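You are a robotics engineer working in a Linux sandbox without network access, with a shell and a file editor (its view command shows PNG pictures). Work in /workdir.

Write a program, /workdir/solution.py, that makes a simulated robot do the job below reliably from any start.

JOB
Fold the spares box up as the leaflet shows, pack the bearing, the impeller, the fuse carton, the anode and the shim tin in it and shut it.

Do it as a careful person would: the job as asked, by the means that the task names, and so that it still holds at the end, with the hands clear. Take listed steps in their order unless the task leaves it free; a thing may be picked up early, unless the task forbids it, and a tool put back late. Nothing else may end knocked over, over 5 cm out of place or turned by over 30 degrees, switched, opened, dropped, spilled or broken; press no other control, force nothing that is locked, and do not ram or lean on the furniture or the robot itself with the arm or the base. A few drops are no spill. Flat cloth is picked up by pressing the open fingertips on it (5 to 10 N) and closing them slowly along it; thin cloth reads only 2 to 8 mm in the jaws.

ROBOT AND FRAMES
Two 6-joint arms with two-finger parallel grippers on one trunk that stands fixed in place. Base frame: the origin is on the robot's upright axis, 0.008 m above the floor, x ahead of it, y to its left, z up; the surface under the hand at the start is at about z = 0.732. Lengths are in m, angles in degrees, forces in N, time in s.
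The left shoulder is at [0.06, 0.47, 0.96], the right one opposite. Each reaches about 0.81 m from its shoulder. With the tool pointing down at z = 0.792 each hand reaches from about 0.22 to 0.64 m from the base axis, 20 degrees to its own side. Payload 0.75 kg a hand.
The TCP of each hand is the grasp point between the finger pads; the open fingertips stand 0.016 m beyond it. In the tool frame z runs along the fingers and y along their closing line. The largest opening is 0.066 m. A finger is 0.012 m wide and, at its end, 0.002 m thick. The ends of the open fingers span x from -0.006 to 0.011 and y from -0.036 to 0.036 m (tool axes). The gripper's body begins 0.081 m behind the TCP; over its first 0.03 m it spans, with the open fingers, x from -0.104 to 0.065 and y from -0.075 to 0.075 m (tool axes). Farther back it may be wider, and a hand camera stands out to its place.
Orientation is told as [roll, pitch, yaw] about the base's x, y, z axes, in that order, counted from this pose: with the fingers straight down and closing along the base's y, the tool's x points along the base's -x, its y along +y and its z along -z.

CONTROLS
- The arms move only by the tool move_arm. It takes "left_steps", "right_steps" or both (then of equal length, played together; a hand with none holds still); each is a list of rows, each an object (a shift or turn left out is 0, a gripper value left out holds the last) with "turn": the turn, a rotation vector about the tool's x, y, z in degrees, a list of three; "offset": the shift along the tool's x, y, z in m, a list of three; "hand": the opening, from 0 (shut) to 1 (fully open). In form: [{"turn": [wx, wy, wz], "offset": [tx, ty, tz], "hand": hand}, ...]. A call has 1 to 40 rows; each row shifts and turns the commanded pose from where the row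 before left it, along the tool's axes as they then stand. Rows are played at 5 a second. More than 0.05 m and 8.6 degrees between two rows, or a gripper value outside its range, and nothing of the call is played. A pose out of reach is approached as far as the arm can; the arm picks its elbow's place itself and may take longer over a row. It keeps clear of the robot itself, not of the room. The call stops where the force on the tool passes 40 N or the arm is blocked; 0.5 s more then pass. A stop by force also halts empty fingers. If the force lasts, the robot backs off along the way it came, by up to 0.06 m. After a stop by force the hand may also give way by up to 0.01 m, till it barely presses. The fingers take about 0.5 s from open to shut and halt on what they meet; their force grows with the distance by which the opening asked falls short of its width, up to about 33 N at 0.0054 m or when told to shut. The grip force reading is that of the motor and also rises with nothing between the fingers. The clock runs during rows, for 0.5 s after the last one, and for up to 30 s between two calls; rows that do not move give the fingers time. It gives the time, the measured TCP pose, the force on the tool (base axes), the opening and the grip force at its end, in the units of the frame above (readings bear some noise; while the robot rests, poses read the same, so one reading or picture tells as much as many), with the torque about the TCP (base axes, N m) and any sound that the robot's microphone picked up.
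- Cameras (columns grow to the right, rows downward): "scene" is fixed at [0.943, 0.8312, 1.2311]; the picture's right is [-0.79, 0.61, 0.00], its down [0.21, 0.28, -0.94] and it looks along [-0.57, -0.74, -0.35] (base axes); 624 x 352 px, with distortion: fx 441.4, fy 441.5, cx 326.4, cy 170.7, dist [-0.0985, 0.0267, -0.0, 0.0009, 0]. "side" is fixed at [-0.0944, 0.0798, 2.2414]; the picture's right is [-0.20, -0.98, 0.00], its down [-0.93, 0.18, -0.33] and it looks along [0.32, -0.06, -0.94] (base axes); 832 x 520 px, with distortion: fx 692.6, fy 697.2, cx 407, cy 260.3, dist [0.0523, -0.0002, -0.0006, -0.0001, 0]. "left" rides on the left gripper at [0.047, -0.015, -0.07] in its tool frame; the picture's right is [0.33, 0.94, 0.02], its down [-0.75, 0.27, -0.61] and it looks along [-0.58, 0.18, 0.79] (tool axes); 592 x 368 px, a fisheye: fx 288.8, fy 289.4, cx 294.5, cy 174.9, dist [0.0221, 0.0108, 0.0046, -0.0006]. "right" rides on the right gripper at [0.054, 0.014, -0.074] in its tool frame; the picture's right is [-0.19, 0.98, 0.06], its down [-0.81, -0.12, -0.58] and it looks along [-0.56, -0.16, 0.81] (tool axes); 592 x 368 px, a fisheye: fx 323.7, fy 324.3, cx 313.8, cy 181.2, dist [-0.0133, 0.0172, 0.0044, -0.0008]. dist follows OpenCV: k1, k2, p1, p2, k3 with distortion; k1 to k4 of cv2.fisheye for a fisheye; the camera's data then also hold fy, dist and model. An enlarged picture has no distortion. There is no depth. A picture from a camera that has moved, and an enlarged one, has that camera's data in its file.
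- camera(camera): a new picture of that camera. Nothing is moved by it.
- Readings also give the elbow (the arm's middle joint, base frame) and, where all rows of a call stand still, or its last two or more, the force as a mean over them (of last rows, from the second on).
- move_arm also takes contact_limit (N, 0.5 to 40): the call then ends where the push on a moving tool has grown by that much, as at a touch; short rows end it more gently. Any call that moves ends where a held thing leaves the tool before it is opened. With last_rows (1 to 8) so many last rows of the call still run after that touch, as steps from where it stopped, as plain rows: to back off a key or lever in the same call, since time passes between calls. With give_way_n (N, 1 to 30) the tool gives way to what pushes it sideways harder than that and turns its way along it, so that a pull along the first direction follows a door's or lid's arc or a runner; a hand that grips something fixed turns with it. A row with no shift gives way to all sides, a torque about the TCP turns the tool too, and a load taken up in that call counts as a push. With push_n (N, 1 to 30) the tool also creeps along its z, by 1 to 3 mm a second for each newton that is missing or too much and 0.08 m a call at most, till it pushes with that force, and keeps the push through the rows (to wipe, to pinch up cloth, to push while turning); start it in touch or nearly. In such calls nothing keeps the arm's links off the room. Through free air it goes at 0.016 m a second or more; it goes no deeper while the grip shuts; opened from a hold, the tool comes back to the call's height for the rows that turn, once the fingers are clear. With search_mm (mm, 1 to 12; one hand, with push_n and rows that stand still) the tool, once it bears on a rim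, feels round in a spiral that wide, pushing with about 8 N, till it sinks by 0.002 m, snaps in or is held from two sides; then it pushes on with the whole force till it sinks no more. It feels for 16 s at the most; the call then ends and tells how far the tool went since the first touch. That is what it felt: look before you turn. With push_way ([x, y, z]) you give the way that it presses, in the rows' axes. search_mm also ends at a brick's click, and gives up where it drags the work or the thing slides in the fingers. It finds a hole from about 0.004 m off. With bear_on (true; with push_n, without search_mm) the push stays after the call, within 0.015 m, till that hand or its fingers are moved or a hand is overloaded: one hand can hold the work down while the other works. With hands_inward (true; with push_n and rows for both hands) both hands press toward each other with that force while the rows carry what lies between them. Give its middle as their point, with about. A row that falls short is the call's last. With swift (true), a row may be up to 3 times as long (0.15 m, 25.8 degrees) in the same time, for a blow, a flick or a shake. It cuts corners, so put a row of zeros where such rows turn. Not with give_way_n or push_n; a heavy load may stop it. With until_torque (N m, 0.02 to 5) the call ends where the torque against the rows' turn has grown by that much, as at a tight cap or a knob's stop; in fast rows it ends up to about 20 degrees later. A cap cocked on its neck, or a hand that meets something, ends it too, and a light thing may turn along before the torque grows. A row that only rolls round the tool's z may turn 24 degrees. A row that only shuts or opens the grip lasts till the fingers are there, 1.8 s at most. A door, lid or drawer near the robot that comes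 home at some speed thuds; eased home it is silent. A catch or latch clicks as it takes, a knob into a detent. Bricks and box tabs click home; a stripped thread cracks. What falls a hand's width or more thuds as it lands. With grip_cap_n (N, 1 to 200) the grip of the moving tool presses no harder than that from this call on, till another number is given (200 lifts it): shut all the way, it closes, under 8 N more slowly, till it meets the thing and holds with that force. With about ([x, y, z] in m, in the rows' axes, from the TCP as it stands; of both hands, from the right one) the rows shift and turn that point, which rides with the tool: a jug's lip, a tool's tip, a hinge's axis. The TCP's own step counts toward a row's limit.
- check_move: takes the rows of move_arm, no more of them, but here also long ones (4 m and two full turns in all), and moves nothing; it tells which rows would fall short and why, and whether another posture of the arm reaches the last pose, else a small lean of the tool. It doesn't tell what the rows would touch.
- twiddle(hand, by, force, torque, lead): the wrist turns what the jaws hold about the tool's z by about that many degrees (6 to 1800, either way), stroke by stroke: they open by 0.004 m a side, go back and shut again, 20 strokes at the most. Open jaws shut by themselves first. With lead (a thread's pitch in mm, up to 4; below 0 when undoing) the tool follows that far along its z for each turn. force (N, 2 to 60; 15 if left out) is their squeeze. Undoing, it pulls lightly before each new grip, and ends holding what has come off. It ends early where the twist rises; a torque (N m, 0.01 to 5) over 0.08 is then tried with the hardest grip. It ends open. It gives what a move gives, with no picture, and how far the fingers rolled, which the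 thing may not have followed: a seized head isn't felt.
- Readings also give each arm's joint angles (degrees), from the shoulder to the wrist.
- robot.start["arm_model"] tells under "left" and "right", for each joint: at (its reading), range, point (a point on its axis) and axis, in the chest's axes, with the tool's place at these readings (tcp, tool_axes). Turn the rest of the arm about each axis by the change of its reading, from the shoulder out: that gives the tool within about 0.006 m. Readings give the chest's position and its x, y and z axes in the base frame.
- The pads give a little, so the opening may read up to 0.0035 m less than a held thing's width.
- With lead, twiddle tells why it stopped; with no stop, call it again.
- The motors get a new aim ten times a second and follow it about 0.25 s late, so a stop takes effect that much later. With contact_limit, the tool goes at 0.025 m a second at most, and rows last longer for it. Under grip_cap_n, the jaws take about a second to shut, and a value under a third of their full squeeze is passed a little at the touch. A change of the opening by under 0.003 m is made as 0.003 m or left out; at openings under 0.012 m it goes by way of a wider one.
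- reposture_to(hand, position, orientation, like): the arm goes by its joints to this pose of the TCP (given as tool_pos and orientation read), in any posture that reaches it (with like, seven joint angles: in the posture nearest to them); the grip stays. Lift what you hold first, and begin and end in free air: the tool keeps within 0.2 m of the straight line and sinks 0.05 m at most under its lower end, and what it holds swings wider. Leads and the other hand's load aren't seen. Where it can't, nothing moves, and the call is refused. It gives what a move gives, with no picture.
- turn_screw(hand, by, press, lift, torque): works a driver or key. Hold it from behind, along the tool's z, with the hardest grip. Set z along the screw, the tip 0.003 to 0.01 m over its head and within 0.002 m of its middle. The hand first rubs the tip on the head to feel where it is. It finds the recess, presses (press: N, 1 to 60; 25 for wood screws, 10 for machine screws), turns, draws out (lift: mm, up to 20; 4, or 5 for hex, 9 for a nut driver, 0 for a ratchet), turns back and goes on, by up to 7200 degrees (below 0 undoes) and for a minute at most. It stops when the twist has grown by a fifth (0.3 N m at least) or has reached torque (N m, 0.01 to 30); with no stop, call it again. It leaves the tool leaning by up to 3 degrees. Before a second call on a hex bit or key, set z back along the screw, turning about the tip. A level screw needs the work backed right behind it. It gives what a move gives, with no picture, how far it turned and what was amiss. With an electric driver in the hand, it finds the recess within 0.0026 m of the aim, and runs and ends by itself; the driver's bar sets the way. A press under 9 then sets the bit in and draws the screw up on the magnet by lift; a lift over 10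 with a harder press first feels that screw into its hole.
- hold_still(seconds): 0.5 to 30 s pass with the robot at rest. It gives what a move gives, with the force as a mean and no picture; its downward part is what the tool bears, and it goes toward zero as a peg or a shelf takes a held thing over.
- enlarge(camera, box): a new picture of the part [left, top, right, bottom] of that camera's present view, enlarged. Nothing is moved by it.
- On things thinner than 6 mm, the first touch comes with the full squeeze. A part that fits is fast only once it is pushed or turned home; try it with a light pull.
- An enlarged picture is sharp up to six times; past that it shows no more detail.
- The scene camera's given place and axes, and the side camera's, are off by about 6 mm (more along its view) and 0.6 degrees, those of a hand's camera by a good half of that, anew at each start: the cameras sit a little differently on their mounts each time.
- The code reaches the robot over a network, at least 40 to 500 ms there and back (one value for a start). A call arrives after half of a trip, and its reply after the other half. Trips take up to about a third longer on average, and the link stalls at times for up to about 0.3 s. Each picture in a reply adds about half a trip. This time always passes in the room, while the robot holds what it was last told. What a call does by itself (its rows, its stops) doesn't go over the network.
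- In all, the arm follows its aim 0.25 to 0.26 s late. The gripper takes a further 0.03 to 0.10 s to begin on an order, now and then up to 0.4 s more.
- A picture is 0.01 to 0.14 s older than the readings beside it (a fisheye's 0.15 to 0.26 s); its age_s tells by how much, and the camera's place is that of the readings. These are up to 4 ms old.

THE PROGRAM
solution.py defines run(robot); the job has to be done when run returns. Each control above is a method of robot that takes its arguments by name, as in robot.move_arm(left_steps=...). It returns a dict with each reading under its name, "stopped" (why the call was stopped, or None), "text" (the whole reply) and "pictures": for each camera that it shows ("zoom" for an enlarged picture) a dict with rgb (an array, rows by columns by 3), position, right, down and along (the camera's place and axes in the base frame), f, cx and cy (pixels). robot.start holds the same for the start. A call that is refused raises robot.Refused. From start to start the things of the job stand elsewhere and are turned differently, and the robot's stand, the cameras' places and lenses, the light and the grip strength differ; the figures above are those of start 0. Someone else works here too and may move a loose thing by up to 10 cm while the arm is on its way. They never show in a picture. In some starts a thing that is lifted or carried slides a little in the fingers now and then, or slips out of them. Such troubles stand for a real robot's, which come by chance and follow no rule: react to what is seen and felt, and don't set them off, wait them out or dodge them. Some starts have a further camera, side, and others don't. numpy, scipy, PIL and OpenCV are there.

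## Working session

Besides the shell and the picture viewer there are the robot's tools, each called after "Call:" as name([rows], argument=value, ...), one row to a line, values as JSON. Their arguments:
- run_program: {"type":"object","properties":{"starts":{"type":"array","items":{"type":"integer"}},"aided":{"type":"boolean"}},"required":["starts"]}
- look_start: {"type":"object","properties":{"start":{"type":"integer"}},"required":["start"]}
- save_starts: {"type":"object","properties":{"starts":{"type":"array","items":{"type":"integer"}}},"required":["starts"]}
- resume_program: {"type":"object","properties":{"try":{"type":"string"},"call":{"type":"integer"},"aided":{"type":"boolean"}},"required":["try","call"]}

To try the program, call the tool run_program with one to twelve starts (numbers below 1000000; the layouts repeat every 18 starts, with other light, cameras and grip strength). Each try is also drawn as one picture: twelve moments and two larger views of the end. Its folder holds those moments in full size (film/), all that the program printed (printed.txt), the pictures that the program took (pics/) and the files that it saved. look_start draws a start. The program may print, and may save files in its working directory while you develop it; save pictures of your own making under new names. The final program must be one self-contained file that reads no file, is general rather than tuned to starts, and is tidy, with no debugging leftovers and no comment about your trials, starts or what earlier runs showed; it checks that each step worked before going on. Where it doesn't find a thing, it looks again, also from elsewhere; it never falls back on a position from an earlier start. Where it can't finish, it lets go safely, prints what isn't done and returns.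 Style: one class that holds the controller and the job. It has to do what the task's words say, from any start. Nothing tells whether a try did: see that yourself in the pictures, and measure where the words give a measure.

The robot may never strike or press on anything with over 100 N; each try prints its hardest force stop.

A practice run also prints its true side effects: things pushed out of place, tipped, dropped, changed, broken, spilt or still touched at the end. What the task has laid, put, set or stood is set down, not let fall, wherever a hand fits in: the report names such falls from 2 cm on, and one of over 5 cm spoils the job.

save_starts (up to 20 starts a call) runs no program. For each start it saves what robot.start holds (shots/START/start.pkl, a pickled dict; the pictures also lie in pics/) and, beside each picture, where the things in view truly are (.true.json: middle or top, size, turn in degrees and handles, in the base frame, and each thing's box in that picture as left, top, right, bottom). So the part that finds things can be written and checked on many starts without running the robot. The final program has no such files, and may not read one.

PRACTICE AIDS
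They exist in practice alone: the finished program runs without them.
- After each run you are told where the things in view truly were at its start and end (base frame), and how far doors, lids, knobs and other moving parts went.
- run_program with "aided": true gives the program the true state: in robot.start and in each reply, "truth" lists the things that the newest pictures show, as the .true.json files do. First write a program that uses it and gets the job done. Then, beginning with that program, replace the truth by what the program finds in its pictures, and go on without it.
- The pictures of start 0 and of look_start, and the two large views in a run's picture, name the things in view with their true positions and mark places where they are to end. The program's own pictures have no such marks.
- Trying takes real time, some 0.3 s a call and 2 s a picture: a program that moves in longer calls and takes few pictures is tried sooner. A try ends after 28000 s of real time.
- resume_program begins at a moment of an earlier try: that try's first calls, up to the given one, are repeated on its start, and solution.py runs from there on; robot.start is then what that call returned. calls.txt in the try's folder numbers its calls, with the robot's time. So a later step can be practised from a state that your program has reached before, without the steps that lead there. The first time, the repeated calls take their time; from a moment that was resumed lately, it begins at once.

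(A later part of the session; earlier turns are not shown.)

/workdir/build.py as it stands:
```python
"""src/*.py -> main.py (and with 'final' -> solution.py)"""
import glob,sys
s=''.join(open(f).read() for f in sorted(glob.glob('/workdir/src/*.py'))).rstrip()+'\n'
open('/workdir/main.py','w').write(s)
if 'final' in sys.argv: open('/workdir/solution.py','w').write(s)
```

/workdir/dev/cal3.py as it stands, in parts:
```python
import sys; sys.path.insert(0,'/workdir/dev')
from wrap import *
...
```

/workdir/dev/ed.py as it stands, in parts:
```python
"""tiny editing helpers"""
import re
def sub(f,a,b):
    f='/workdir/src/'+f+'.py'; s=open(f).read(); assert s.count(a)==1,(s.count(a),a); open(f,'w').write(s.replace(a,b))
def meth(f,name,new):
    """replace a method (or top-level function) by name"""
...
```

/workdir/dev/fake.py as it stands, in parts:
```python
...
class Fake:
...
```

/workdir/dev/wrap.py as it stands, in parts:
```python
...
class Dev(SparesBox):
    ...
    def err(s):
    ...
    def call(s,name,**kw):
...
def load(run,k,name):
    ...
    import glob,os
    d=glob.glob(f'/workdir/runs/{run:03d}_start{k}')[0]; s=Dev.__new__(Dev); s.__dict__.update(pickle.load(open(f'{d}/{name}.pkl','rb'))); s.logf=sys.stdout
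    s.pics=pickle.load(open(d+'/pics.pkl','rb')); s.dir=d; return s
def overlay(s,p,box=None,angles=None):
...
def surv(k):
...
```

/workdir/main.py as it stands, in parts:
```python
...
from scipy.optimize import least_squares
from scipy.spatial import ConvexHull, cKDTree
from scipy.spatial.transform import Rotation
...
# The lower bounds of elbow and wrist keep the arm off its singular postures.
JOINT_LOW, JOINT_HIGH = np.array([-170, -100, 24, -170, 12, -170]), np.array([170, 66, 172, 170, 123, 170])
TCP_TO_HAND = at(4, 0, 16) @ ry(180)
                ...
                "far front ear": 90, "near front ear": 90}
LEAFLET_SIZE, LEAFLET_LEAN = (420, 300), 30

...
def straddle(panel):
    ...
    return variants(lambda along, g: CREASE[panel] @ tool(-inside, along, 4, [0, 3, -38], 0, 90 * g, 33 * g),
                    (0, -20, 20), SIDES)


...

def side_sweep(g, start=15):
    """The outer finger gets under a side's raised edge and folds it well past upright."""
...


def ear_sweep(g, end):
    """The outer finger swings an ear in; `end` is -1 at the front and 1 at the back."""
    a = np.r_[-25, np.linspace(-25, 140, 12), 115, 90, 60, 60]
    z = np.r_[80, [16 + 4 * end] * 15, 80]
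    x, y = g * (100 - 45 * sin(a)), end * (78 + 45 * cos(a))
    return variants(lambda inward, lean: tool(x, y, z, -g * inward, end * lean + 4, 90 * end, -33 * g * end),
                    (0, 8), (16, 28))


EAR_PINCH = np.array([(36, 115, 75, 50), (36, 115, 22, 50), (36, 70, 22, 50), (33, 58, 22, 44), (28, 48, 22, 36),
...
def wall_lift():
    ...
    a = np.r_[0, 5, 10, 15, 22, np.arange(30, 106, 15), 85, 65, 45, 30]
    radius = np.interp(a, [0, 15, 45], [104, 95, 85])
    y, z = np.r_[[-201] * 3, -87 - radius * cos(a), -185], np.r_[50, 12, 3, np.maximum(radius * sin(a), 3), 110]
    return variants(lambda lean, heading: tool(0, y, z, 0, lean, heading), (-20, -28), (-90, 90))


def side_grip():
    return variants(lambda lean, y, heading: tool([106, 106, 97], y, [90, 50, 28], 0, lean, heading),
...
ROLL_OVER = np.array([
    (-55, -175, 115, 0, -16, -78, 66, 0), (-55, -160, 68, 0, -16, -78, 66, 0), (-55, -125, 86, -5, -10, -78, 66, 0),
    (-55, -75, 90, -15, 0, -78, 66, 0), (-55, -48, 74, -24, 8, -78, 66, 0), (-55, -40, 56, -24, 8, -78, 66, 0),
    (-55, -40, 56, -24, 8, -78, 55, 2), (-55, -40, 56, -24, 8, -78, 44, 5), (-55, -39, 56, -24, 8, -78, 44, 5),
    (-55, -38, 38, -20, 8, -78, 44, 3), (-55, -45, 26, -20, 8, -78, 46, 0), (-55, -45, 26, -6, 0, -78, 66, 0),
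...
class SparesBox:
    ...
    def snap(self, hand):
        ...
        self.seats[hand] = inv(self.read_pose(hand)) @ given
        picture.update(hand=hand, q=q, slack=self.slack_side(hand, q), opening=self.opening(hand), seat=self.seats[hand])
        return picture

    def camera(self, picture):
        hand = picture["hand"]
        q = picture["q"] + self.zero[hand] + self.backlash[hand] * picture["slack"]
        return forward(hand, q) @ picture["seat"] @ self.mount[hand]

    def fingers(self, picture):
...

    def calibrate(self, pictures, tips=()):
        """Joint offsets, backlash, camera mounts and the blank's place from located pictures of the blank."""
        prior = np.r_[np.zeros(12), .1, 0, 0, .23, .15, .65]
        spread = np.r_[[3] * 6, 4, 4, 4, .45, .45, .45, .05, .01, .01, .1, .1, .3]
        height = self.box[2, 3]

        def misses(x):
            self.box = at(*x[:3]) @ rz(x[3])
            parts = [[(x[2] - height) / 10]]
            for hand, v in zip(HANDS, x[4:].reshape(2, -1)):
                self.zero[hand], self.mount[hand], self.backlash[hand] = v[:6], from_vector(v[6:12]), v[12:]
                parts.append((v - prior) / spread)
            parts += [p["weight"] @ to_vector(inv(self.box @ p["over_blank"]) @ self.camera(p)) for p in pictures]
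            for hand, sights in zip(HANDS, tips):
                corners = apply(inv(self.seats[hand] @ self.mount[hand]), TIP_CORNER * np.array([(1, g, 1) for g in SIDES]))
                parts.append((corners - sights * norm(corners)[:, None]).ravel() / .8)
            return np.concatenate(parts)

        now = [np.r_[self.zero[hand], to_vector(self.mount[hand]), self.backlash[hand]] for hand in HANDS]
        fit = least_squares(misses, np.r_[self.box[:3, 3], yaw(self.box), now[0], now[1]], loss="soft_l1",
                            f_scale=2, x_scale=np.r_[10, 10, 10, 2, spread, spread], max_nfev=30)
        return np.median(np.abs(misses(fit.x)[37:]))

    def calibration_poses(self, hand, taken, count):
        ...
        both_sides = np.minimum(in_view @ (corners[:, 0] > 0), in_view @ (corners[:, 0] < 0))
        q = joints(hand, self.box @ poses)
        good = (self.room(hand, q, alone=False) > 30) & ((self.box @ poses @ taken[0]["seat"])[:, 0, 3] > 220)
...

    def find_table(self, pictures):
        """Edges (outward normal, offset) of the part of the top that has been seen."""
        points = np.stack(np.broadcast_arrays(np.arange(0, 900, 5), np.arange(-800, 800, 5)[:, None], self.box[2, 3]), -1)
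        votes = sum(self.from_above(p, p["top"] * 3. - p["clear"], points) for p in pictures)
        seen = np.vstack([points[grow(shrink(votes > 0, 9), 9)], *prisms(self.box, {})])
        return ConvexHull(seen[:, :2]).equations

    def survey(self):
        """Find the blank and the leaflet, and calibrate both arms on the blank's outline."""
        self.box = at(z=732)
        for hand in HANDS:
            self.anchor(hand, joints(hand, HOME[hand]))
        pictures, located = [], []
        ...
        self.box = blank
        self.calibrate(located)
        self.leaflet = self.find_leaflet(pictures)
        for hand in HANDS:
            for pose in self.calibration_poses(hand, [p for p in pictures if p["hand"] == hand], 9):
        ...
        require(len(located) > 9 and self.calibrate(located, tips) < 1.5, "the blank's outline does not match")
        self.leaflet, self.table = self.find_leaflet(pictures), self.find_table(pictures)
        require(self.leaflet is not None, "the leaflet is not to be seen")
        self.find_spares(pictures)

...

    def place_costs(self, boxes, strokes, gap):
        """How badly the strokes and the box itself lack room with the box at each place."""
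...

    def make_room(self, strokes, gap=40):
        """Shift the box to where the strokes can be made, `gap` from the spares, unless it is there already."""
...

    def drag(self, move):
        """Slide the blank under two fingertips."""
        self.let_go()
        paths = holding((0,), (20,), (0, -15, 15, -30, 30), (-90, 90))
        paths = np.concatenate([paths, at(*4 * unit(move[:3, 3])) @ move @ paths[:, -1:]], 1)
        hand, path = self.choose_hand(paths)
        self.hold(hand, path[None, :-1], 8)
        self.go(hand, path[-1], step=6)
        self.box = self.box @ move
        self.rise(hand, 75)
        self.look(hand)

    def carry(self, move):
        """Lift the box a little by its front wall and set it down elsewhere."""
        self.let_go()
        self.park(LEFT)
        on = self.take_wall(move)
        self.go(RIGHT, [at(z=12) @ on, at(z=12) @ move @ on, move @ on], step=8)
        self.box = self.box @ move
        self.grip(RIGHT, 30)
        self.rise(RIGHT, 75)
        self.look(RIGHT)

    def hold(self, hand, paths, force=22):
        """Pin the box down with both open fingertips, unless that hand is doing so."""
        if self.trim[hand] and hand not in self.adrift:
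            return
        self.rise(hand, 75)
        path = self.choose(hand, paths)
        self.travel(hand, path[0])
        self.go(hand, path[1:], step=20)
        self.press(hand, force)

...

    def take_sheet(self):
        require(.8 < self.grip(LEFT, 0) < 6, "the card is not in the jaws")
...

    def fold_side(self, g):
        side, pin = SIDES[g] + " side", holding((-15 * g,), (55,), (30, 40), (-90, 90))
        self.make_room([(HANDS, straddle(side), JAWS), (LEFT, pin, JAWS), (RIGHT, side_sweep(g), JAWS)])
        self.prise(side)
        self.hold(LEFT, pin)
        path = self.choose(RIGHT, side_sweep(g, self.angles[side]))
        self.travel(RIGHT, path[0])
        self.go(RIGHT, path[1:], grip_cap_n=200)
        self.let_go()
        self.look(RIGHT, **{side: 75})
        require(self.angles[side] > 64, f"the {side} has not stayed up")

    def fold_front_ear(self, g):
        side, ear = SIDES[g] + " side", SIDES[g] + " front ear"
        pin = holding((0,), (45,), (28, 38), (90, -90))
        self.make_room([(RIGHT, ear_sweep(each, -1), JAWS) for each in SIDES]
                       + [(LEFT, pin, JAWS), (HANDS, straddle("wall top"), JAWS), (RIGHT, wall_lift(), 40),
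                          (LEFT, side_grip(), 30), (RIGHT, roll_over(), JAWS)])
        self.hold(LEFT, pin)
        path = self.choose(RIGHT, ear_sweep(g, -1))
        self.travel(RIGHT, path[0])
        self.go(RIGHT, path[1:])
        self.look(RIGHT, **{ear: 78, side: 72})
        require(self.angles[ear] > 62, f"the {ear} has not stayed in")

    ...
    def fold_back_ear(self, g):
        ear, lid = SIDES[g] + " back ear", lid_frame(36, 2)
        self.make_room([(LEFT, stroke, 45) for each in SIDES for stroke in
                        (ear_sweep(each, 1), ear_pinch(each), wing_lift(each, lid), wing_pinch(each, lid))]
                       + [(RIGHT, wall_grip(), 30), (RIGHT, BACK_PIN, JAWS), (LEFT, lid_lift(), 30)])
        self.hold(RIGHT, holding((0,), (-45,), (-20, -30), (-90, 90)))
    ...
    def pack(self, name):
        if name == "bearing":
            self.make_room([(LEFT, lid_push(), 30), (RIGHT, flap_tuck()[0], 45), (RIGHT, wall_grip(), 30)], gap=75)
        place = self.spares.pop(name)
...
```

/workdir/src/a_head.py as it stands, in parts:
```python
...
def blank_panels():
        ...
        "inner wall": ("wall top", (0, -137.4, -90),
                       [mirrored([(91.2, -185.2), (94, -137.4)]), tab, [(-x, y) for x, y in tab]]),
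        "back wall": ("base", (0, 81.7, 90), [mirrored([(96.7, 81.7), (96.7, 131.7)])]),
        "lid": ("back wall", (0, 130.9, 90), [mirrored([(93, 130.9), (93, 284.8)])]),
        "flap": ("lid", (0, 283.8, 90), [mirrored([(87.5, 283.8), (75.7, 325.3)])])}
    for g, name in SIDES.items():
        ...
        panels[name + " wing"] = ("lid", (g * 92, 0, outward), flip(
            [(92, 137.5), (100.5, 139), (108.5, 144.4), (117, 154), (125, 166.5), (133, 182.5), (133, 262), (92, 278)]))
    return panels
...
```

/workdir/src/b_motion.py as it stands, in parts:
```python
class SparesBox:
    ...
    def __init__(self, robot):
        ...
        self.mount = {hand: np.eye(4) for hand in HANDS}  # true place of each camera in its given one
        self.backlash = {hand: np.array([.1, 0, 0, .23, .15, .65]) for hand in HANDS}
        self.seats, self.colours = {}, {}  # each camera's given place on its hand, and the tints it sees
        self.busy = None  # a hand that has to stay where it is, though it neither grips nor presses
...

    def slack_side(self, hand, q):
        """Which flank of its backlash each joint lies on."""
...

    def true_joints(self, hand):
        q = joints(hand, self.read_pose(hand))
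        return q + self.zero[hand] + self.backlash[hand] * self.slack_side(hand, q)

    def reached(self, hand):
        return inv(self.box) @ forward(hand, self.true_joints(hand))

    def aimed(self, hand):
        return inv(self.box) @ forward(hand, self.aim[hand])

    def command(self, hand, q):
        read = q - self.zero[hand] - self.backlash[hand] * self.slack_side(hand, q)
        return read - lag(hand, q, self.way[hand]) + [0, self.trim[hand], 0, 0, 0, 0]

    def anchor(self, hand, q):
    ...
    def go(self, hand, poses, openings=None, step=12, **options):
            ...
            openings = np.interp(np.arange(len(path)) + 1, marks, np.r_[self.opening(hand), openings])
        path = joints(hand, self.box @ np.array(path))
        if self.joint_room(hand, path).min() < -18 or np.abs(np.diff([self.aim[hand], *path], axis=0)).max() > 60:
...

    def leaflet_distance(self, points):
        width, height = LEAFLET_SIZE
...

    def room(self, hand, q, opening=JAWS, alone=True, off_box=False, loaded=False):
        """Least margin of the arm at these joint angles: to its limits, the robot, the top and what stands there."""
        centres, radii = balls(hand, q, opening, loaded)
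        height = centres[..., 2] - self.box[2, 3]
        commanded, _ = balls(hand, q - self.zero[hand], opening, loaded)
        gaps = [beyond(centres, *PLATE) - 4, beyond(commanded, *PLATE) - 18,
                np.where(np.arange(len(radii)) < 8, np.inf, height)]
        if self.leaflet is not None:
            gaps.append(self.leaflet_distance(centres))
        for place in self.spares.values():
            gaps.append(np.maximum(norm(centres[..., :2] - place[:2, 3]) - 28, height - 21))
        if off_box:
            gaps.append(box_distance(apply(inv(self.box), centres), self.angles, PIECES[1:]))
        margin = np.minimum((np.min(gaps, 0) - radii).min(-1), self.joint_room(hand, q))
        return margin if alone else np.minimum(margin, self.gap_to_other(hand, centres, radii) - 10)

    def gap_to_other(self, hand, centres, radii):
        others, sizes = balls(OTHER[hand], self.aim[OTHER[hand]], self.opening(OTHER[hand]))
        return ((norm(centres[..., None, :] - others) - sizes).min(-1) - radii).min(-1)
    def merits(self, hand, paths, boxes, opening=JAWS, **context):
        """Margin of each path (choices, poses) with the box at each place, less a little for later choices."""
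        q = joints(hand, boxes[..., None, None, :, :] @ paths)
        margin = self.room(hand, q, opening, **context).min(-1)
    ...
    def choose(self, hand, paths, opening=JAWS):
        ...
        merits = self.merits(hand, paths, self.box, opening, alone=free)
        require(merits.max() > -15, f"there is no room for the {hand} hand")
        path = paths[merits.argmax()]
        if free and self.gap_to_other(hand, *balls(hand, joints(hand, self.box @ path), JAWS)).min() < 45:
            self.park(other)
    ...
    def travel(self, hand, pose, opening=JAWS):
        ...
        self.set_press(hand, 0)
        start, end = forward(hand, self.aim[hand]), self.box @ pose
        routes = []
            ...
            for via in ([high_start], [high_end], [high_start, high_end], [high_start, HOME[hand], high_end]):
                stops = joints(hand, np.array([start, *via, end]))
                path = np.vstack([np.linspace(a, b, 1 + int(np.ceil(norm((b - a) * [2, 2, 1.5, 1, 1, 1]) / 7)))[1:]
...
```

```bash
cd /workdir
cat > /tmp/e.py <<'E'
import sys,re; sys.path.insert(0,'/workdir/dev')
from ed import *
sub('b_motion','''        self.backlash = {hand: np.array([.1, 0, 0, .23, .15, .65]) for hand in HANDS}
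''','''        self.stand = {hand: np.eye(4) for hand in HANDS}  # takes each arm from its given place to its true one
''')
meth('b_motion','slack_side','')
meth('b_motion','true_joints','''
    def true_joints(self, hand):
        return joints(hand, self.read_pose(hand)) + self.zero[hand]

    def postures(self, hand, poses):
        """Joint angles for poses of the base frame."""
        return joints(hand, inv(self.stand[hand]) @ poses)
''')
meth('b_motion','reached','''
    def reached(self, hand):
        return inv(self.box) @ self.stand[hand] @ forward(hand, self.true_joints(hand))
''')
meth('b_motion','aimed','''
    def aimed(self, hand):
        return inv(self.box) @ self.stand[hand] @ forward(hand, self.aim[hand])
''')
meth('b_motion','command','''
    def command(self, hand, q):
        return q - self.zero[hand] - lag(hand, q, self.way[hand]) + [0, self.trim[hand], 0, 0, 0, 0]
''')
sub('b_motion','path = joints(hand, self.box @ np.array(path))','path = self.postures(hand, self.box @ np.array(path))')
sub('b_motion','q = joints(hand, boxes[','q = self.postures(hand, boxes[')
sub('b_motion','balls(hand, joints(hand, self.box @ path), JAWS)','balls(hand, self.postures(hand, self.box @ path), JAWS)')
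sub('b_motion','start, end = forward(hand, self.aim[hand]), self.box @ pose','start, end = self.box @ self.aimed(hand), self.box @ pose')
sub('b_motion','stops = joints(hand, np','stops = self.postures(hand, np')
meth('b_motion','leaflet_distance','''
    def scene_distance(self, points):
        """Distance from the leaflet, the stand behind it, and the ribs of the wall at the top's right end."""
        width, height = LEAFLET_SIZE
        local = apply(inv(self.leaflet), points)
        return np.min([beyond(apply(ry(-LEAFLET_LEAN), local), (0, -width / 2, -20), (200, width / 2, height)),
                       beyond(local, *REAR_STAND), local[..., 1] - self.table[0, 1] - RIB_DEPTH], 0)
''')
meth('b_motion','room','''
    def room(self, hand, q, opening=JAWS, alone=True, off_box=False, loaded=False):
        """Least margin of the arm at these joint angles: to its limits, the robot, the top and what stands there."""
        given, radii = balls(hand, q, opening, loaded)
        centres = apply(self.stand[hand], given)
        height = centres[..., 2] - self.box[2, 3]
        commanded, _ = balls(hand, q - self.zero[hand], opening, loaded)
        gaps = [beyond(centres, *PLATE) - 4, beyond(commanded, *PLATE) - 18,
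                np.where(np.arange(len(radii)) < 8, np.inf, height)]
        if self.leaflet is not None:
            gaps.append(self.scene_distance(centres))
        for place in self.spares.values():
            gaps.append(np.maximum(norm(centres[..., :2] - place[:2, 3]) - 28, height - 21))
        if off_box:
            gaps.append(box_distance(apply(inv(self.box), centres), self.angles, PIECES[1:]))
        margin = np.minimum((np.min(gaps, 0) - radii).min(-1), self.joint_room(hand, q))
        return margin if alone else np.minimum(margin, self.gap_to_other(hand, given, radii) - 10)
''')
sub('b_motion','merits.max() > -15','merits.max() > -10')
sub('a_head','LEAFLET_SIZE, LEAFLET_LEAN = (420, 300), 30','''LEAFLET_SIZE, LEAFLET_LEAN = (420, 300), 30  # its frame lies in the middle of its foot, with x into it
REAR_STAND, RIB_DEPTH = np.array([(185, -230, -20), (500, 320, 280)]), 75''')
sub('a_head','np.array([170, 66, 172','np.array([170, 64, 172')
sub('a_head','import ConvexHull, cKDTree','import cKDTree')
sub('c_see','''        q = joints(hand, self.read_pose(hand))
''','')
sub('c_see','q=q, slack=self.slack_side(hand, q),','q=joints(hand, self.read_pose(hand)),')
meth('c_see','camera','''
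    def camera(self, picture):
        hand = picture["hand"]
        return self.stand[hand] @ forward(hand, picture["q"] + self.zero[hand]) @ picture["seat"] @ self.mount[hand]
''')
meth('c_see','calibrate','''
    def calibrate(self, pictures, tips=()):
        """Joint offsets, the places of the arms and their cameras, and that of the blank, from located pictures of it."""
        spread = np.array([1, .5, .5, 3, 2, 2, 4, 4, 4, .45, .45, .45, 3, 3, 2, .4, .4, .1])
        height = self.box[2, 3]

        def misses(x):
            self.box = at(*x[:3]) @ rz(x[3])
            parts = [[(x[2] - height) / 10], x[4:]]
            for hand, v in zip(HANDS, x[4:].reshape(2, -1) * spread):
                self.zero[hand], self.mount[hand] = v[:6], from_vector(v[6:12])
                self.stand[hand] = at(*SHOULDER[hand]) @ from_vector(v[12:]) @ inv(at(*SHOULDER[hand]))
            parts += [p["weight"] @ to_vector(inv(self.box @ p["over_blank"]) @ self.camera(p)) for p in pictures]
            for hand, sights in zip(HANDS, tips):
                corners = apply(inv(self.seats[hand] @ self.mount[hand]), TIP_CORNER * np.array([(1, g, 1) for g in SIDES]))
                parts.append((corners - sights * norm(corners)[:, None]).ravel() / .8)
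            return np.concatenate(parts)

        fit = least_squares(misses, np.r_[self.box[:3, 3], yaw(self.box), np.zeros(36)], loss="soft_l1", f_scale=2,
                            x_scale=np.r_[5, 5, 5, np.ones(37)], max_nfev=30, ftol=1e-4)
        return np.median(np.abs(misses(fit.x)[37:]))
''')
meth('c_see','find_table','''
    def find_table(self, pictures):
        """Least and greatest x and y, in the leaflet's frame, of the part of the top that has been seen."""
        grid = np.stack(np.broadcast_arrays(np.arange(-500, 200, 5), np.arange(-800, 800, 5)[:, None], 0), -1)
        votes = sum(self.from_above(p, p["top"] * 2. - p["clear"], apply(self.leaflet, grid)) for p in pictures)
        return np.percentile(grid[grow(shrink(votes > 0, 9), 9)][:, :2], [.5, 99.5], axis=0)

    def find_furniture(self, pictures):
        self.leaflet = self.find_leaflet(pictures)
        require(self.leaflet is not None, "the leaflet is not to be seen")
        self.table = self.find_table(pictures)
''')
sub('c_see','''        self.calibrate(located)
        self.leaflet = self.find_leaflet(pictures)
''','''        self.calibrate(located)
        self.find_furniture(pictures)
''')
sub('c_see','''        self.leaflet, self.table = self.find_leaflet(pictures), self.find_table(pictures)
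        require(self.leaflet is not None, "the leaflet is not to be seen")
''','''        self.find_furniture(pictures)
''')
sub('c_see','q = joints(hand, self.box @ poses)','q = self.postures(hand, self.box @ poses)')
sub('d_look','q = joints(hand, self.box @ poses)','q = self.postures(hand, self.box @ poses)')
E
python3 /tmp/e.py && python3 build.py && python3 - <<'E'
f='/workdir/dev/wrap.py'; s=open(f).read()
s=s.replace("s.logf=sys.stdout\n","s.logf=sys.stdout; s.__dict__.setdefault('stand',{h:np.eye(4) for h in HANDS})\n")
open(f,'w').write(s)
E
cat > /tmp/a.py <<'E'
import sys; sys.path.insert(0,'/workdir/dev')
from wrap import *
E=[]
for k in sorted(SURV):
    s=surv(k); P=[s.label(p) for p in s.pics if 'over_blank' in p]; tips=[s.fingertips([p for p in P if p['hand']==h]) for h in HANDS]
    L=[p for p in P if s.locate_camera(p,s.box)]; t=time.time(); m=s.calibrate(L,tips); t=time.time()-t
    s.find_furniture(P[:8]); a=s.table.copy(); l=s.leaflet; s.find_furniture(P)
    print(k,s.err(),round(m,2),round(t,1),a.ravel(),s.table.ravel(),to_vector(inv(l)@s.leaflet)[[0,1,5]])
    for p in L:
        view=inv(s.camera(p))@s.box; sights,which=match_edges(p,inv(p['over_blank']),{},3)
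        C=p['over_blank'].copy(); C[:3,3]*=.996; g=on_plane(C,sights,1.5); ok=norm(g-C[:3,3])<1.5*C[2,3]; E.append(np.c_[g[ok,:2],which[ok]])
E=np.vstack(E); pickle.dump(E,open('/tmp/E.pkl','wb'))
for name,c in PIECES:
    c=c[:len(c)//2,:2]
    for a,b in zip(c,np.roll(c,-1,0)):
        d=unit(b-a); n=np.array([d[1],-d[0]]); n*=np.sign(n@(a-c.mean(0))); u,v=(E[:,:2]-a)@d,(E[:,:2]-a)@n; m=(u>.1*norm(b-a))&(u<.9*norm(b-a))&(abs(v)<2.5)
        if m.sum()>150: print(short(name),a,b,'%.1f %.1f'%(np.median(v[m&(u<np.median(u[m]))]),np.median(v[m&(u>np.median(u[m]))])),end='; ')
E
python3 /tmp/a.py | sed 's/  */ /g'
```

```text
0 @6,7,-1,1 0.48 1.2 [-365. -515. 195. 605.] [-375. -515. 190. 770.] [ 0.4 -3. -0. ]
1 @-2,6,-3,0 0.45 1.5 [-345. -535. 195. 575.] [-359.7 -535. 185. 575. ] [0.4 3. 1. ]
2 @4,1,-2,1 0.4 1.7 [-350. -495. 195. 585.] [-345. -500. 195. 610.] [1.1 6.6 0. ]
3 @1,-1,-3,-0 0.5 1.7 [-355. -530. 195. 581.1] [-355. -530. 195. 590.] [0. 0. 0.]
4 @-4,2,-1,-0 0.42 1.4 [-330. -550. 195. 560.] [-330. -560. 190. 560.] [ 0. -0. -0.]
5 @-1,-0,-2,-0 0.42 1.2 [-350. -540. 195. 735.] [-350. -530. 195. 590.] [ 1.7 -12.2 0. ]
6 @2,6,-1,1 0.42 1.4 [-350. -520. 195. 710.] [-355. -505. 195. 695.] [ 1.6 -9.4 1. ]
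7 @-6,-5,-1,-1 0.3 1.5 [-350. -535. 195. 725.] [-355. -540. 190. 575.] [-0.2 3. -1. ]
8 @1,-1,0,0 0.44 1.2 [-350. -495. 195. 735.] [-350. -540. 195. 585.] [ 0.6 -2.9 0. ]
9 @4,2,-1,1 0.46 1.3 [-360. -535. 195. 575.] [-355. -540. 190. 575.] [ 0.7 2.9 -0. ]
10 @4,0,-1,-0 0.39 1.2 [-340. -540. 195. 575.] [-355. -540. 180. 580.] [ 0. 0. -0.]
11 @-5,1,-0,-0 0.36 1.2 [-330. -536.4 195. 580. ] [-350. -540. 190. 580.] [-0. 0. -0.]
12 @-1,-8,-2,-1 0.48 1.2 [-350. -515. 195. 670.] [-340. -510. 195. 620.] [ 0.7 -4.2 0. ]
iw [ 91.2 -185.2] [ 94. -137.4] -0.4 -0.4; iw [ -94. -137.4] [ -91.2 -185.2] -0.4 -0.4; iw [ -91.2 -185.2] [ 91.2 -185.2] 0.3 -0.2; iw [ 69. -188.] [ 37.2 -188. ] -0.6 -0.6; iw [ -69. -188.] [ -37.2 -188. ] -0.6 -0.6; bw [96.7 81.7] [ 96.7 131.7] -0.1 -0.1; fl [ 87.5 283.8] [ 75.7 325.3] -0.5 -0.6; fl [ 75.7 325.3] [-75.7 325.3] -1.3 -1.2; fl [-75.7 325.3] [-87.5 283.8] -0.6 -0.6; fs [145.8 -79. ] [145.8 79. ] -0.5 -0.6; ffe [ 100. -138.6] [ 133.8 -138.6] -0.4 -0.4; ffe [ 133.8 -138.6] [ 143.8 -119. ] -0.6 -0.7; ffe [ 143.8 -119. ] [143.8 -78.2] -0.5 -0.5; fbe [143.8 78.3] [143.8 115.3] -0.6 -0.5; fbe [143.8 115.3] [133.8 135.1] -0.6 -0.6; fbe [133.8 135.1] [100. 135.1] -0.3 -0.4; fW [ 92. 137.5] [100.5 139. ] 0.5 0.3; fW [100.5 139. ] [108.5 144.4] 0.0 0.1; fW [108.5 144.4] [117. 154.] -0.1 -0.0; fW [117. 154.] [125. 166.5] -0.2 -0.2; fW [125. 166.5] [133. 182.5] -0.2 -0.2; fW [133. 182.5] [133. 262.] -0.4 -0.4; fW [133. 262.] [ 92. 278.] -0.9 -0.9; ns [-145.8 -79. ] [-145.8 79. ] -0.6 -0.5; nfe [-100. -138.6] [-133.8 -138.6] -0.5 -0.5; nfe [-133.8 -138.6] [-143.8 -119. ] -0.6 -0.7; nfe [-143.8 -119. ] [-143.8 -78.2] -0.5 -0.5; nbe [-143.8 78.3] [-143.8 115.3] -0.5 -0.5; nbe [-143.8 115.3] [-133.8 135.1] -0.7 -0.6; nbe [-133.8 135.1] [-100. 135.1] -0.1 -0.1; nW [-100.5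 139. ] [-108.5 144.4] -0.0 -0.1; nW [-108.5 144.4] [-117. 154.] -0.2 -0.1; nW [-117. 154.] [-125. 166.5] -0.2 -0.2; nW [-125. 166.5] [-133. 182.5] -0.2 -0.2; nW [-133. 182.5] [-133. 262.] -0.4 -0.4; nW [-133. 262.] [-92. 278.] -1.0 -0.9; 
```

```bash
cd /workdir && cat > /tmp/e.py <<'E'
import sys,re; sys.path.insert(0,'/workdir/dev')
from ed import *
f='/workdir/src/a_head.py'; s=open(f).read()
for a,b in (('145.8','145.2'),('143.8','143.3'),('133.8','133.3'),('-138.6','-138.2'),('135.1','134.8'),('(75.7, 325.3)','(75.4, 324)'),('87.5, 283.8','87, 283.8'),('-188)','-187.4)'),('-185.2','-184.8'),('91.2,','90.8,'),('(94, -137.4)','(93.6, -137.4)'),('(133, 182.5), (133, 262), (92, 278)','(132.6, 182), (132.6, 261), (92, 277)')): assert a in s,a; s=s.replace(a,b)
open(f,'w').write(s)
meth('a_strokes','side_sweep','''
def side_sweep(g, end, start=15):
    """The outer finger takes a side by its raised edge, near that end, and folds it well past upright."""
    up, over = np.linspace(min(start, 70), 90, 6), np.array([110, 130, 150, 172, 140, 110, 80])
    outward = np.r_[[49 * cos(start) + 6] * 3, 37 * cos(up) - 3, 36 * cos(over) - 3 * sin(over), 18]
    z = np.r_[70, 14, 4, 49 * sin(up) - min(49 * sin(start) - 1, 15), 36 * sin(over) + 4, 70]
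    return variants(lambda lean, y, heading: tool(g * (96.6 + outward), end * y, z, 0, end * lean, heading,
                                                  -33 * g * sin(heading)), (12, 24), (35, 58), (90 * end,))
''')
meth('a_strokes','ear_sweep','''
def ear_sweep(g, end):
    """The outer finger swings an ear in; `end` is -1 at the front, where the sides still lean out, and 1 at the back."""
    a = np.r_[-25, np.linspace(-25, 130 + 10 * end, 12), 105, 85, 60, 60]
    x, y = g * (100 - 45 * sin(a) - .4 * (end < 0) * np.minimum(a, 0)), end * (78 + 45 * cos(a))
    z = np.r_[80, 20 + (end < 0) * (13 * sin(a[1:-1].clip(0)) - 7), 80]
    return variants(lambda inward, lean: tool(x, y, z, -g * inward, end * lean + 4, 90 * end, -33 * g * end),
                    (0, 7), (16, 28))
''')
meth('a_strokes','side_grip','''
def side_grip(leans=(38, 46), ys=(25, 45)):
    return variants(lambda lean, y, heading: tool([106, 106, 97], y, [90, 50, 28], 0, lean, heading), leans, ys, (-90, 90))
''')
sub('a_strokes','(0, -20, 20), SIDES)','(0, -20, 20) if panel == "wall top" else (0, -30, 30, -60, 60), SIDES)')
sub('a_strokes','''    radius = np.interp(a, [0, 15, 45], [104, 95, 85])
    y, z = np.r_[[-201] * 3, -87 - radius * cos(a), -185], np.r_[50, 12, 3, np.maximum(radius * sin(a), 3), 110]''','''    radius = np.interp(a, [0, 15, 45], [94, 90, 85])
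    y, z = np.r_[[-197] * 3, -87 - radius * cos(a), -185], np.r_[50, 12, 3, np.maximum(radius * sin(a), 2), 110]''')
sub('a_strokes','''    (-55, -175, 115, 0, -16, -78, 66, 0), (-55, -160, 68, 0, -16, -78, 66, 0), (-55, -125, 86, -5, -10, -78, 66, 0),
    (-55, -75, 90, -15, 0, -78, 66, 0), (-55, -48, 74, -24, 8, -78, 66, 0), (-55, -40, 56, -24, 8, -78, 66, 0),
    (-55, -40, 56, -24, 8, -78, 55, 2),''','''    (-55, -175, 115, 0, -16, -78, 66, 0), (-55, -160, 68, 0, -16, -78, 66, 0), (-55, -125, 86, -5, -10, -78, 66, 0),
    (-58, -75, 90, -15, 0, -78, 66, 0), (-62, -48, 74, -22, 8, -78, 66, 0), (-60, -40, 56, -22, 8, -78, 66, 0),
    (-57, -40, 56, -24, 8, -78, 55, 2),''')
meth('e_job','place_costs','''
    def spare_gaps(self, boxes):
        """Distance of each spare's middle from the footprint of the box at these places."""
        outline = np.vstack(prisms(np.eye(4), self.angles))[:, :2]
        middles = apply(inv(boxes), [place[:3, 3] for place in self.spares.values()])
        return beyond(middles[..., :2], outline.min(0) + 15, outline.max(0) - 15) - 15

    def place_costs(self, boxes, strokes, gap):
        """How badly the strokes and the box itself lack room with the box at each place."""
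        costs = 0
        for *choices, opening in strokes:
            merit = np.max([self.merits(hand, paths[:, np.unique(np.linspace(1, paths.shape[1] - 1, 7).astype(int))],
                                        boxes, opening).max(-1) for hand, paths in choices], 0)
            costs = costs + np.maximum(10 - merit, 0) ** 2 + 4 * np.maximum(-merit, 0) ** 2
        outline = stretches(np.eye(4), self.angles)[::7, 0]
        for share in (.35, .7, 1):
            points = apply(self.box + share * (boxes - self.box), outline)
            margin = np.minimum(self.scene_distance(points), beyond(points, PLATE[0] + (0, 0, 765), PLATE[1])).min(-1)
            costs += 3 * np.maximum(8 * share - margin, 0) ** 2
        costs += .2 * (np.maximum(gap - self.spare_gaps(boxes), 0) ** 2).sum(-1)
        corners = apply(inv(self.leaflet) @ boxes, PIECES[0][1])
        return costs + np.maximum(self.table[0, 0] + 15 - corners[..., 0].min(-1), 0) ** 2
''')
meth('e_job','make_room','''
    def make_room(self, strokes, gap=35):
        """Shift the box to where the strokes can be made, `gap` from the spares, unless it is there already.

        Each stroke is given as its choices (hand, variants), followed by the opening of the jaws.
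        """
        random, flat = np.random.default_rng(0), self.angles["far side"] < 50
        for _ in range(3):
            best, cost = self.box, .8 * self.place_costs(self.box[None], strokes, gap)[0] - 80
            for spread in (1, .8, .5, .3, .2, .1) if cost > 0 else ():
                x, y, angle = random.normal(0, spread * np.array([[35], [70], [0 if flat else 14]]), (3, 70))
                boxes = at(x, y) @ best @ rz(angle)
                costs = self.place_costs(boxes, strokes, gap) + .2 * norm(to_vector(inv(self.box) @ boxes))
                if costs.min() < cost:
                    best, cost = boxes[costs.argmin()], costs.min()
            if best is self.box:
                return
            (self.drag if flat else self.carry)(inv(self.box) @ best)
''')
meth('e_job','drag','''
    def drag(self, move):
        """Slide the flat blank under two fingertips, set ahead of its middle so that it does not turn."""
        self.let_go()
        way = unit(move[:3, 3])
        paths = at(*45 * way) @ holding((0,), (55,), (0, -15, 15, -30, 30), (-90, 90))
        hand, path = self.choose_hand(np.concatenate([paths, at(*9 * way) @ move @ paths[:, -1:]], 1))
        self.hold(hand, path[None, :-1], 10)
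        self.go(hand, path[-1], step=6)
        self.box = self.box @ move
        self.rise(hand, 75)
        self.look(hand)
''')
meth('e_job','carry','''
    def carry(self, move):
        """Lift the box a little by its front wall, or by its far side before that is made, and set it down elsewhere."""
        self.let_go()
        if self.angles["inner wall"] > 80:
            hand, on, lift = RIGHT, self.take_wall(move), at(z=12)
        else:
            paths = side_grip((20, -20, 35, -35), (45, 0))
            hand, path = self.choose_hand(np.concatenate([paths, move @ paths[:, -1:]], 1))
            on, lift = path[2], at(z=7)
            self.travel(hand, path[0])
            self.go(hand, path[1:3])
            self.take_sheet(hand)
        self.park(OTHER[hand])
        self.go(hand, [lift @ on, lift @ move @ on, move @ on], step=8)
        self.box = self.box @ move
        self.grip(hand, 50)
        self.rise(hand, 75)
        self.look(hand)
''')
meth('e_job','take_sheet','''
    def take_sheet(self, hand=LEFT):
        require(.8 < self.grip(hand, 0) < 6, "the card is not in the jaws")

    def feel_height(self, hand, path, expected):
        """Come down by the first three poses till the fingertips touch; gives the others, shifted by what was felt."""
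        self.go(hand, path[1:3], step=15)
        self.press(hand, 7)
        self.set_press(hand, 0)
        return at(z=np.clip(self.reached(hand)[2, 3] - expected, -5, 5)) @ path[3:]
''')
meth('e_job','fold_side','''
    def fold_side(self, g):
        side, ends = SIDES[g] + " side", {RIGHT: -1, LEFT: 1}
        pins = {hand: holding((-15 * g, 25), (55 * end,), (30 * end, 40 * end), (-90, 90)) for hand, end in ends.items()}
        self.make_room([(*[(hand, straddle(side)) for hand in HANDS], JAWS), *[(each, JAWS) for each in pins.items()],
                        (*[(hand, side_sweep(g, end)) for hand, end in ends.items()], JAWS)])
        self.prise(side)
        sweeps = {hand: side_sweep(g, end, self.angles[side]) for hand, end in ends.items()}
        hand = max(ends, key=lambda each: self.merits(each, sweeps[each], self.box).max())
        self.hold(OTHER[hand], pins[OTHER[hand]])
        path = self.choose(hand, sweeps[hand])
        self.travel(hand, path[0])
        path = self.feel_height(hand, path, 1.5)
        self.go(hand, path[:-4], step=8, grip_cap_n=200)
        self.call("hold_still", seconds=1)
        self.go(hand, path[-4:])
        self.let_go()
        self.look(hand, **{side: 75})
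        require(self.angles[side] > 64, f"the {side} has not stayed up")
''')
sub('e_job','''        self.make_room([(RIGHT, ear_sweep(each, -1), JAWS) for each in SIDES]
                       + [(LEFT, pin, JAWS), (HANDS, straddle("wall top"), JAWS), (RIGHT, wall_lift(), 40),
                          (LEFT, side_grip(), 30), (RIGHT, roll_over(), JAWS)])''','''        self.make_room([((RIGHT, stroke), JAWS) for stroke in (ear_sweep(1, -1), ear_sweep(-1, -1), straddle("wall top"),
                                                               wall_lift(), roll_over())]
                       + [((LEFT, pin), JAWS), ((LEFT, side_grip()), 30)])''')
sub('e_job','''self.look(RIGHT, **{ear: 78, side: 72})
        require(self.angles[ear] > 62''','''self.look(RIGHT, **{ear: 62, side: self.angles[side]})
        require(self.angles[ear] > 50''')
sub('e_job','[(LEFT, stroke, 45) for','[((LEFT, stroke), 45) for')
sub('e_job','[(RIGHT, wall_grip(), 30), (RIGHT, BACK_PIN, JAWS), (LEFT, lid_lift(), 30)]','[((RIGHT, wall_grip()), 30), ((RIGHT, BACK_PIN), JAWS), ((LEFT, lid_lift()), 30)]')
sub('e_job','[(LEFT, lid_push(), 30), (RIGHT, flap_tuck()[0], 45), (RIGHT, wall_grip(), 30)]','[((LEFT, lid_push()), 30), ((RIGHT, flap_tuck()[0]), 45), ((RIGHT, wall_grip()), 30)]')
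E
python3 /tmp/e.py && python3 build.py && cat > dev/plan.py <<'E'
"""planning-only dry run on surveyed layouts: every step succeeds as expected"""
from wrap import *
from fake import Fake
import os
def state(k):
    f=f'/workdir/dev/st{k}.pkl'
    if not os.path.exists(f):
        s=surv(k); P=[s.label(p) for p in s.pics if 'over_blank' in p]; tips=[s.fingertips([p for p in P if p['hand']==h]) for h in HANDS]
        s.calibrate([p for p in P if s.locate_camera(p,s.box)],tips); s.find_furniture(P); s.corr=s.box@inv(s.true_box()); s.spares={n:Aided.spare(s,n) for n in SPARES if n in s.tt}
        pickle.dump({n:getattr(s,n) for n in'box leaflet table spares zero stand mount seats corr colours'.split()},open(f,'wb'))
    return pickle.load(open(f,'rb'))
class Dry(SparesBox):
    def look(s,h,**e): s.angles.update(e)
    def sight(s,h,n,p): return p
    def opening(s,h): return max(super().opening(h),s.least)
    def deflection(s,h): return np.array([0,-s.trim[h],0,0,0,0])
    def grip(s,h,o,f=200):
        super().grip(h,o,f); return 60 if o==53 else 30 if f in(25,14,5) else 5.5
    def seat_tabs(s): s.clicks=2
    def say(s,t): print(t,*s.box[:2,3].round().astype(int),round(yaw(s.box)),f'g{s.spare_gaps(s.box).min():.0f} l{s.scene_distance(np.vstack(prisms(s.box,s.angles))).min():.0f}',end=' ')
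    def drag(s,m): super().drag(m); s.say(f'{s.i}>')
    def carry(s,m): super().carry(m); s.say(f'{s.i}>>')
    def choose(s,h,P,o=JAWS):
        p=super().choose(h,P,o); m=s.merits(h,p[None],s.box,o,alone=False)[0]
        if m<2: print(f'[{s.i}{h[0]} {m:.0f}]',end=' ')
        return p
if __name__=='__main__':
  for k in map(int,sys.argv[2:] or sorted(SURV)):
    s=Dry(Fake(k)); s.least=0; s.__dict__.update(state(k)); t=time.time(); s.say(f'{k}:')
    for h in HANDS: s.anchor(h,joints(h,HOME[h]))
    for s.i,(task,step,*a) in list(enumerate(s.steps()))[1:int(sys.argv[1])]:
        if a and a[0] in SPARES and a[0] not in s.spares: continue
        try: step(*a)
        except RuntimeError as e: print('!!',s.i,str(e)[-14:],end=' '); s.let_go()
    print(f'T{s.robot.t:.0f} cpu{time.time()-t:.0f}',flush=True)
E
cd dev; export OMP_NUM_THREADS=1; (python3 plan.py 8 0 1 2 3 4 5 6 > /tmp/p1 2>&1 &  python3 plan.py 8 7 8 9 10 11 12 > /tmp/p2 2>&1; wait); cat /tmp/p1 /tmp/p2
```

```text
0: 318 -247 -1 g16 l14 1> 304 -220 -1 g46 l28 [2r -4] 2>> 396 -101 -6 g73 l9 [3r -4] 3>> 377 -53 -2 g24 l24 [3r 1] [6r -6] T292 cpu7
1: 328 -113 26 g58 l28 2>> 329 -114 38 g56 l30 3>> 351 -104 28 g56 l29 !! 5  the left hand T222 cpu4
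2: 391 -65 29 g101 l57 1> 390 -30 29 g130 l38 [5l -4] T214 cpu3
3: 413 9 35 g58 l10 1> 370 57 35 g49 l15 2>> 371 58 26 g50 l41 [2l 0] 3>> 373 9 19 g35 l9 T285 cpu5
4: 330 -87 2 g29 l7 !! 2 the right hand 3>> 371 -76 -3 g27 l5 [3r -2] [6l 1] [6r -7] T198 cpu5
5: 363 -233 7 g7 l20 1> 359 -206 7 g35 l21 2>> 366 -207 21 g55 l30 3>> 357 -197 18 g64 l42 T286 cpu5
6: 364 -114 13 g25 l60 3>> 361 -107 17 g38 l97 T258 cpu3
7: 348 -158 2 g56 l1 1> 341 -155 2 g59 l7 [2r -1] 2>> 395 -98 -1 g35 l6 [3r -1] 3>> 368 -85 2 g26 l26 [6r -2] T293 cpu7
8: 251 -145 -4 g58 l40 2>> 345 -33 -38 g-15 l8 !! 2 the right hand [3r -0] 3>> 387 34 -16 g-90 l11 [3r -9] [4r 0] [5r 1] !! 6 the right hand T213 cpu6
9: 378 -106 20 g60 l3 1> 365 -116 20 g65 l15 T233 cpu3
10: 298 -155 4 g26 l51 2>> 317 -138 38 g32 l4 3>> 346 -143 20 g41 l16 [3r 0] [6r -8] T274 cpu6
11: 346 -138 10 g46 l3 2>> 315 -146 41 g87 l6 3>> 372 -119 3 g43 l10 T272 cpu4
12: 371 -60 36 g20 l53 1> 348 -77 36 g22 l81 [1r 1] 3>> 388 -53 26 g32 l20 T242 cpu5
```

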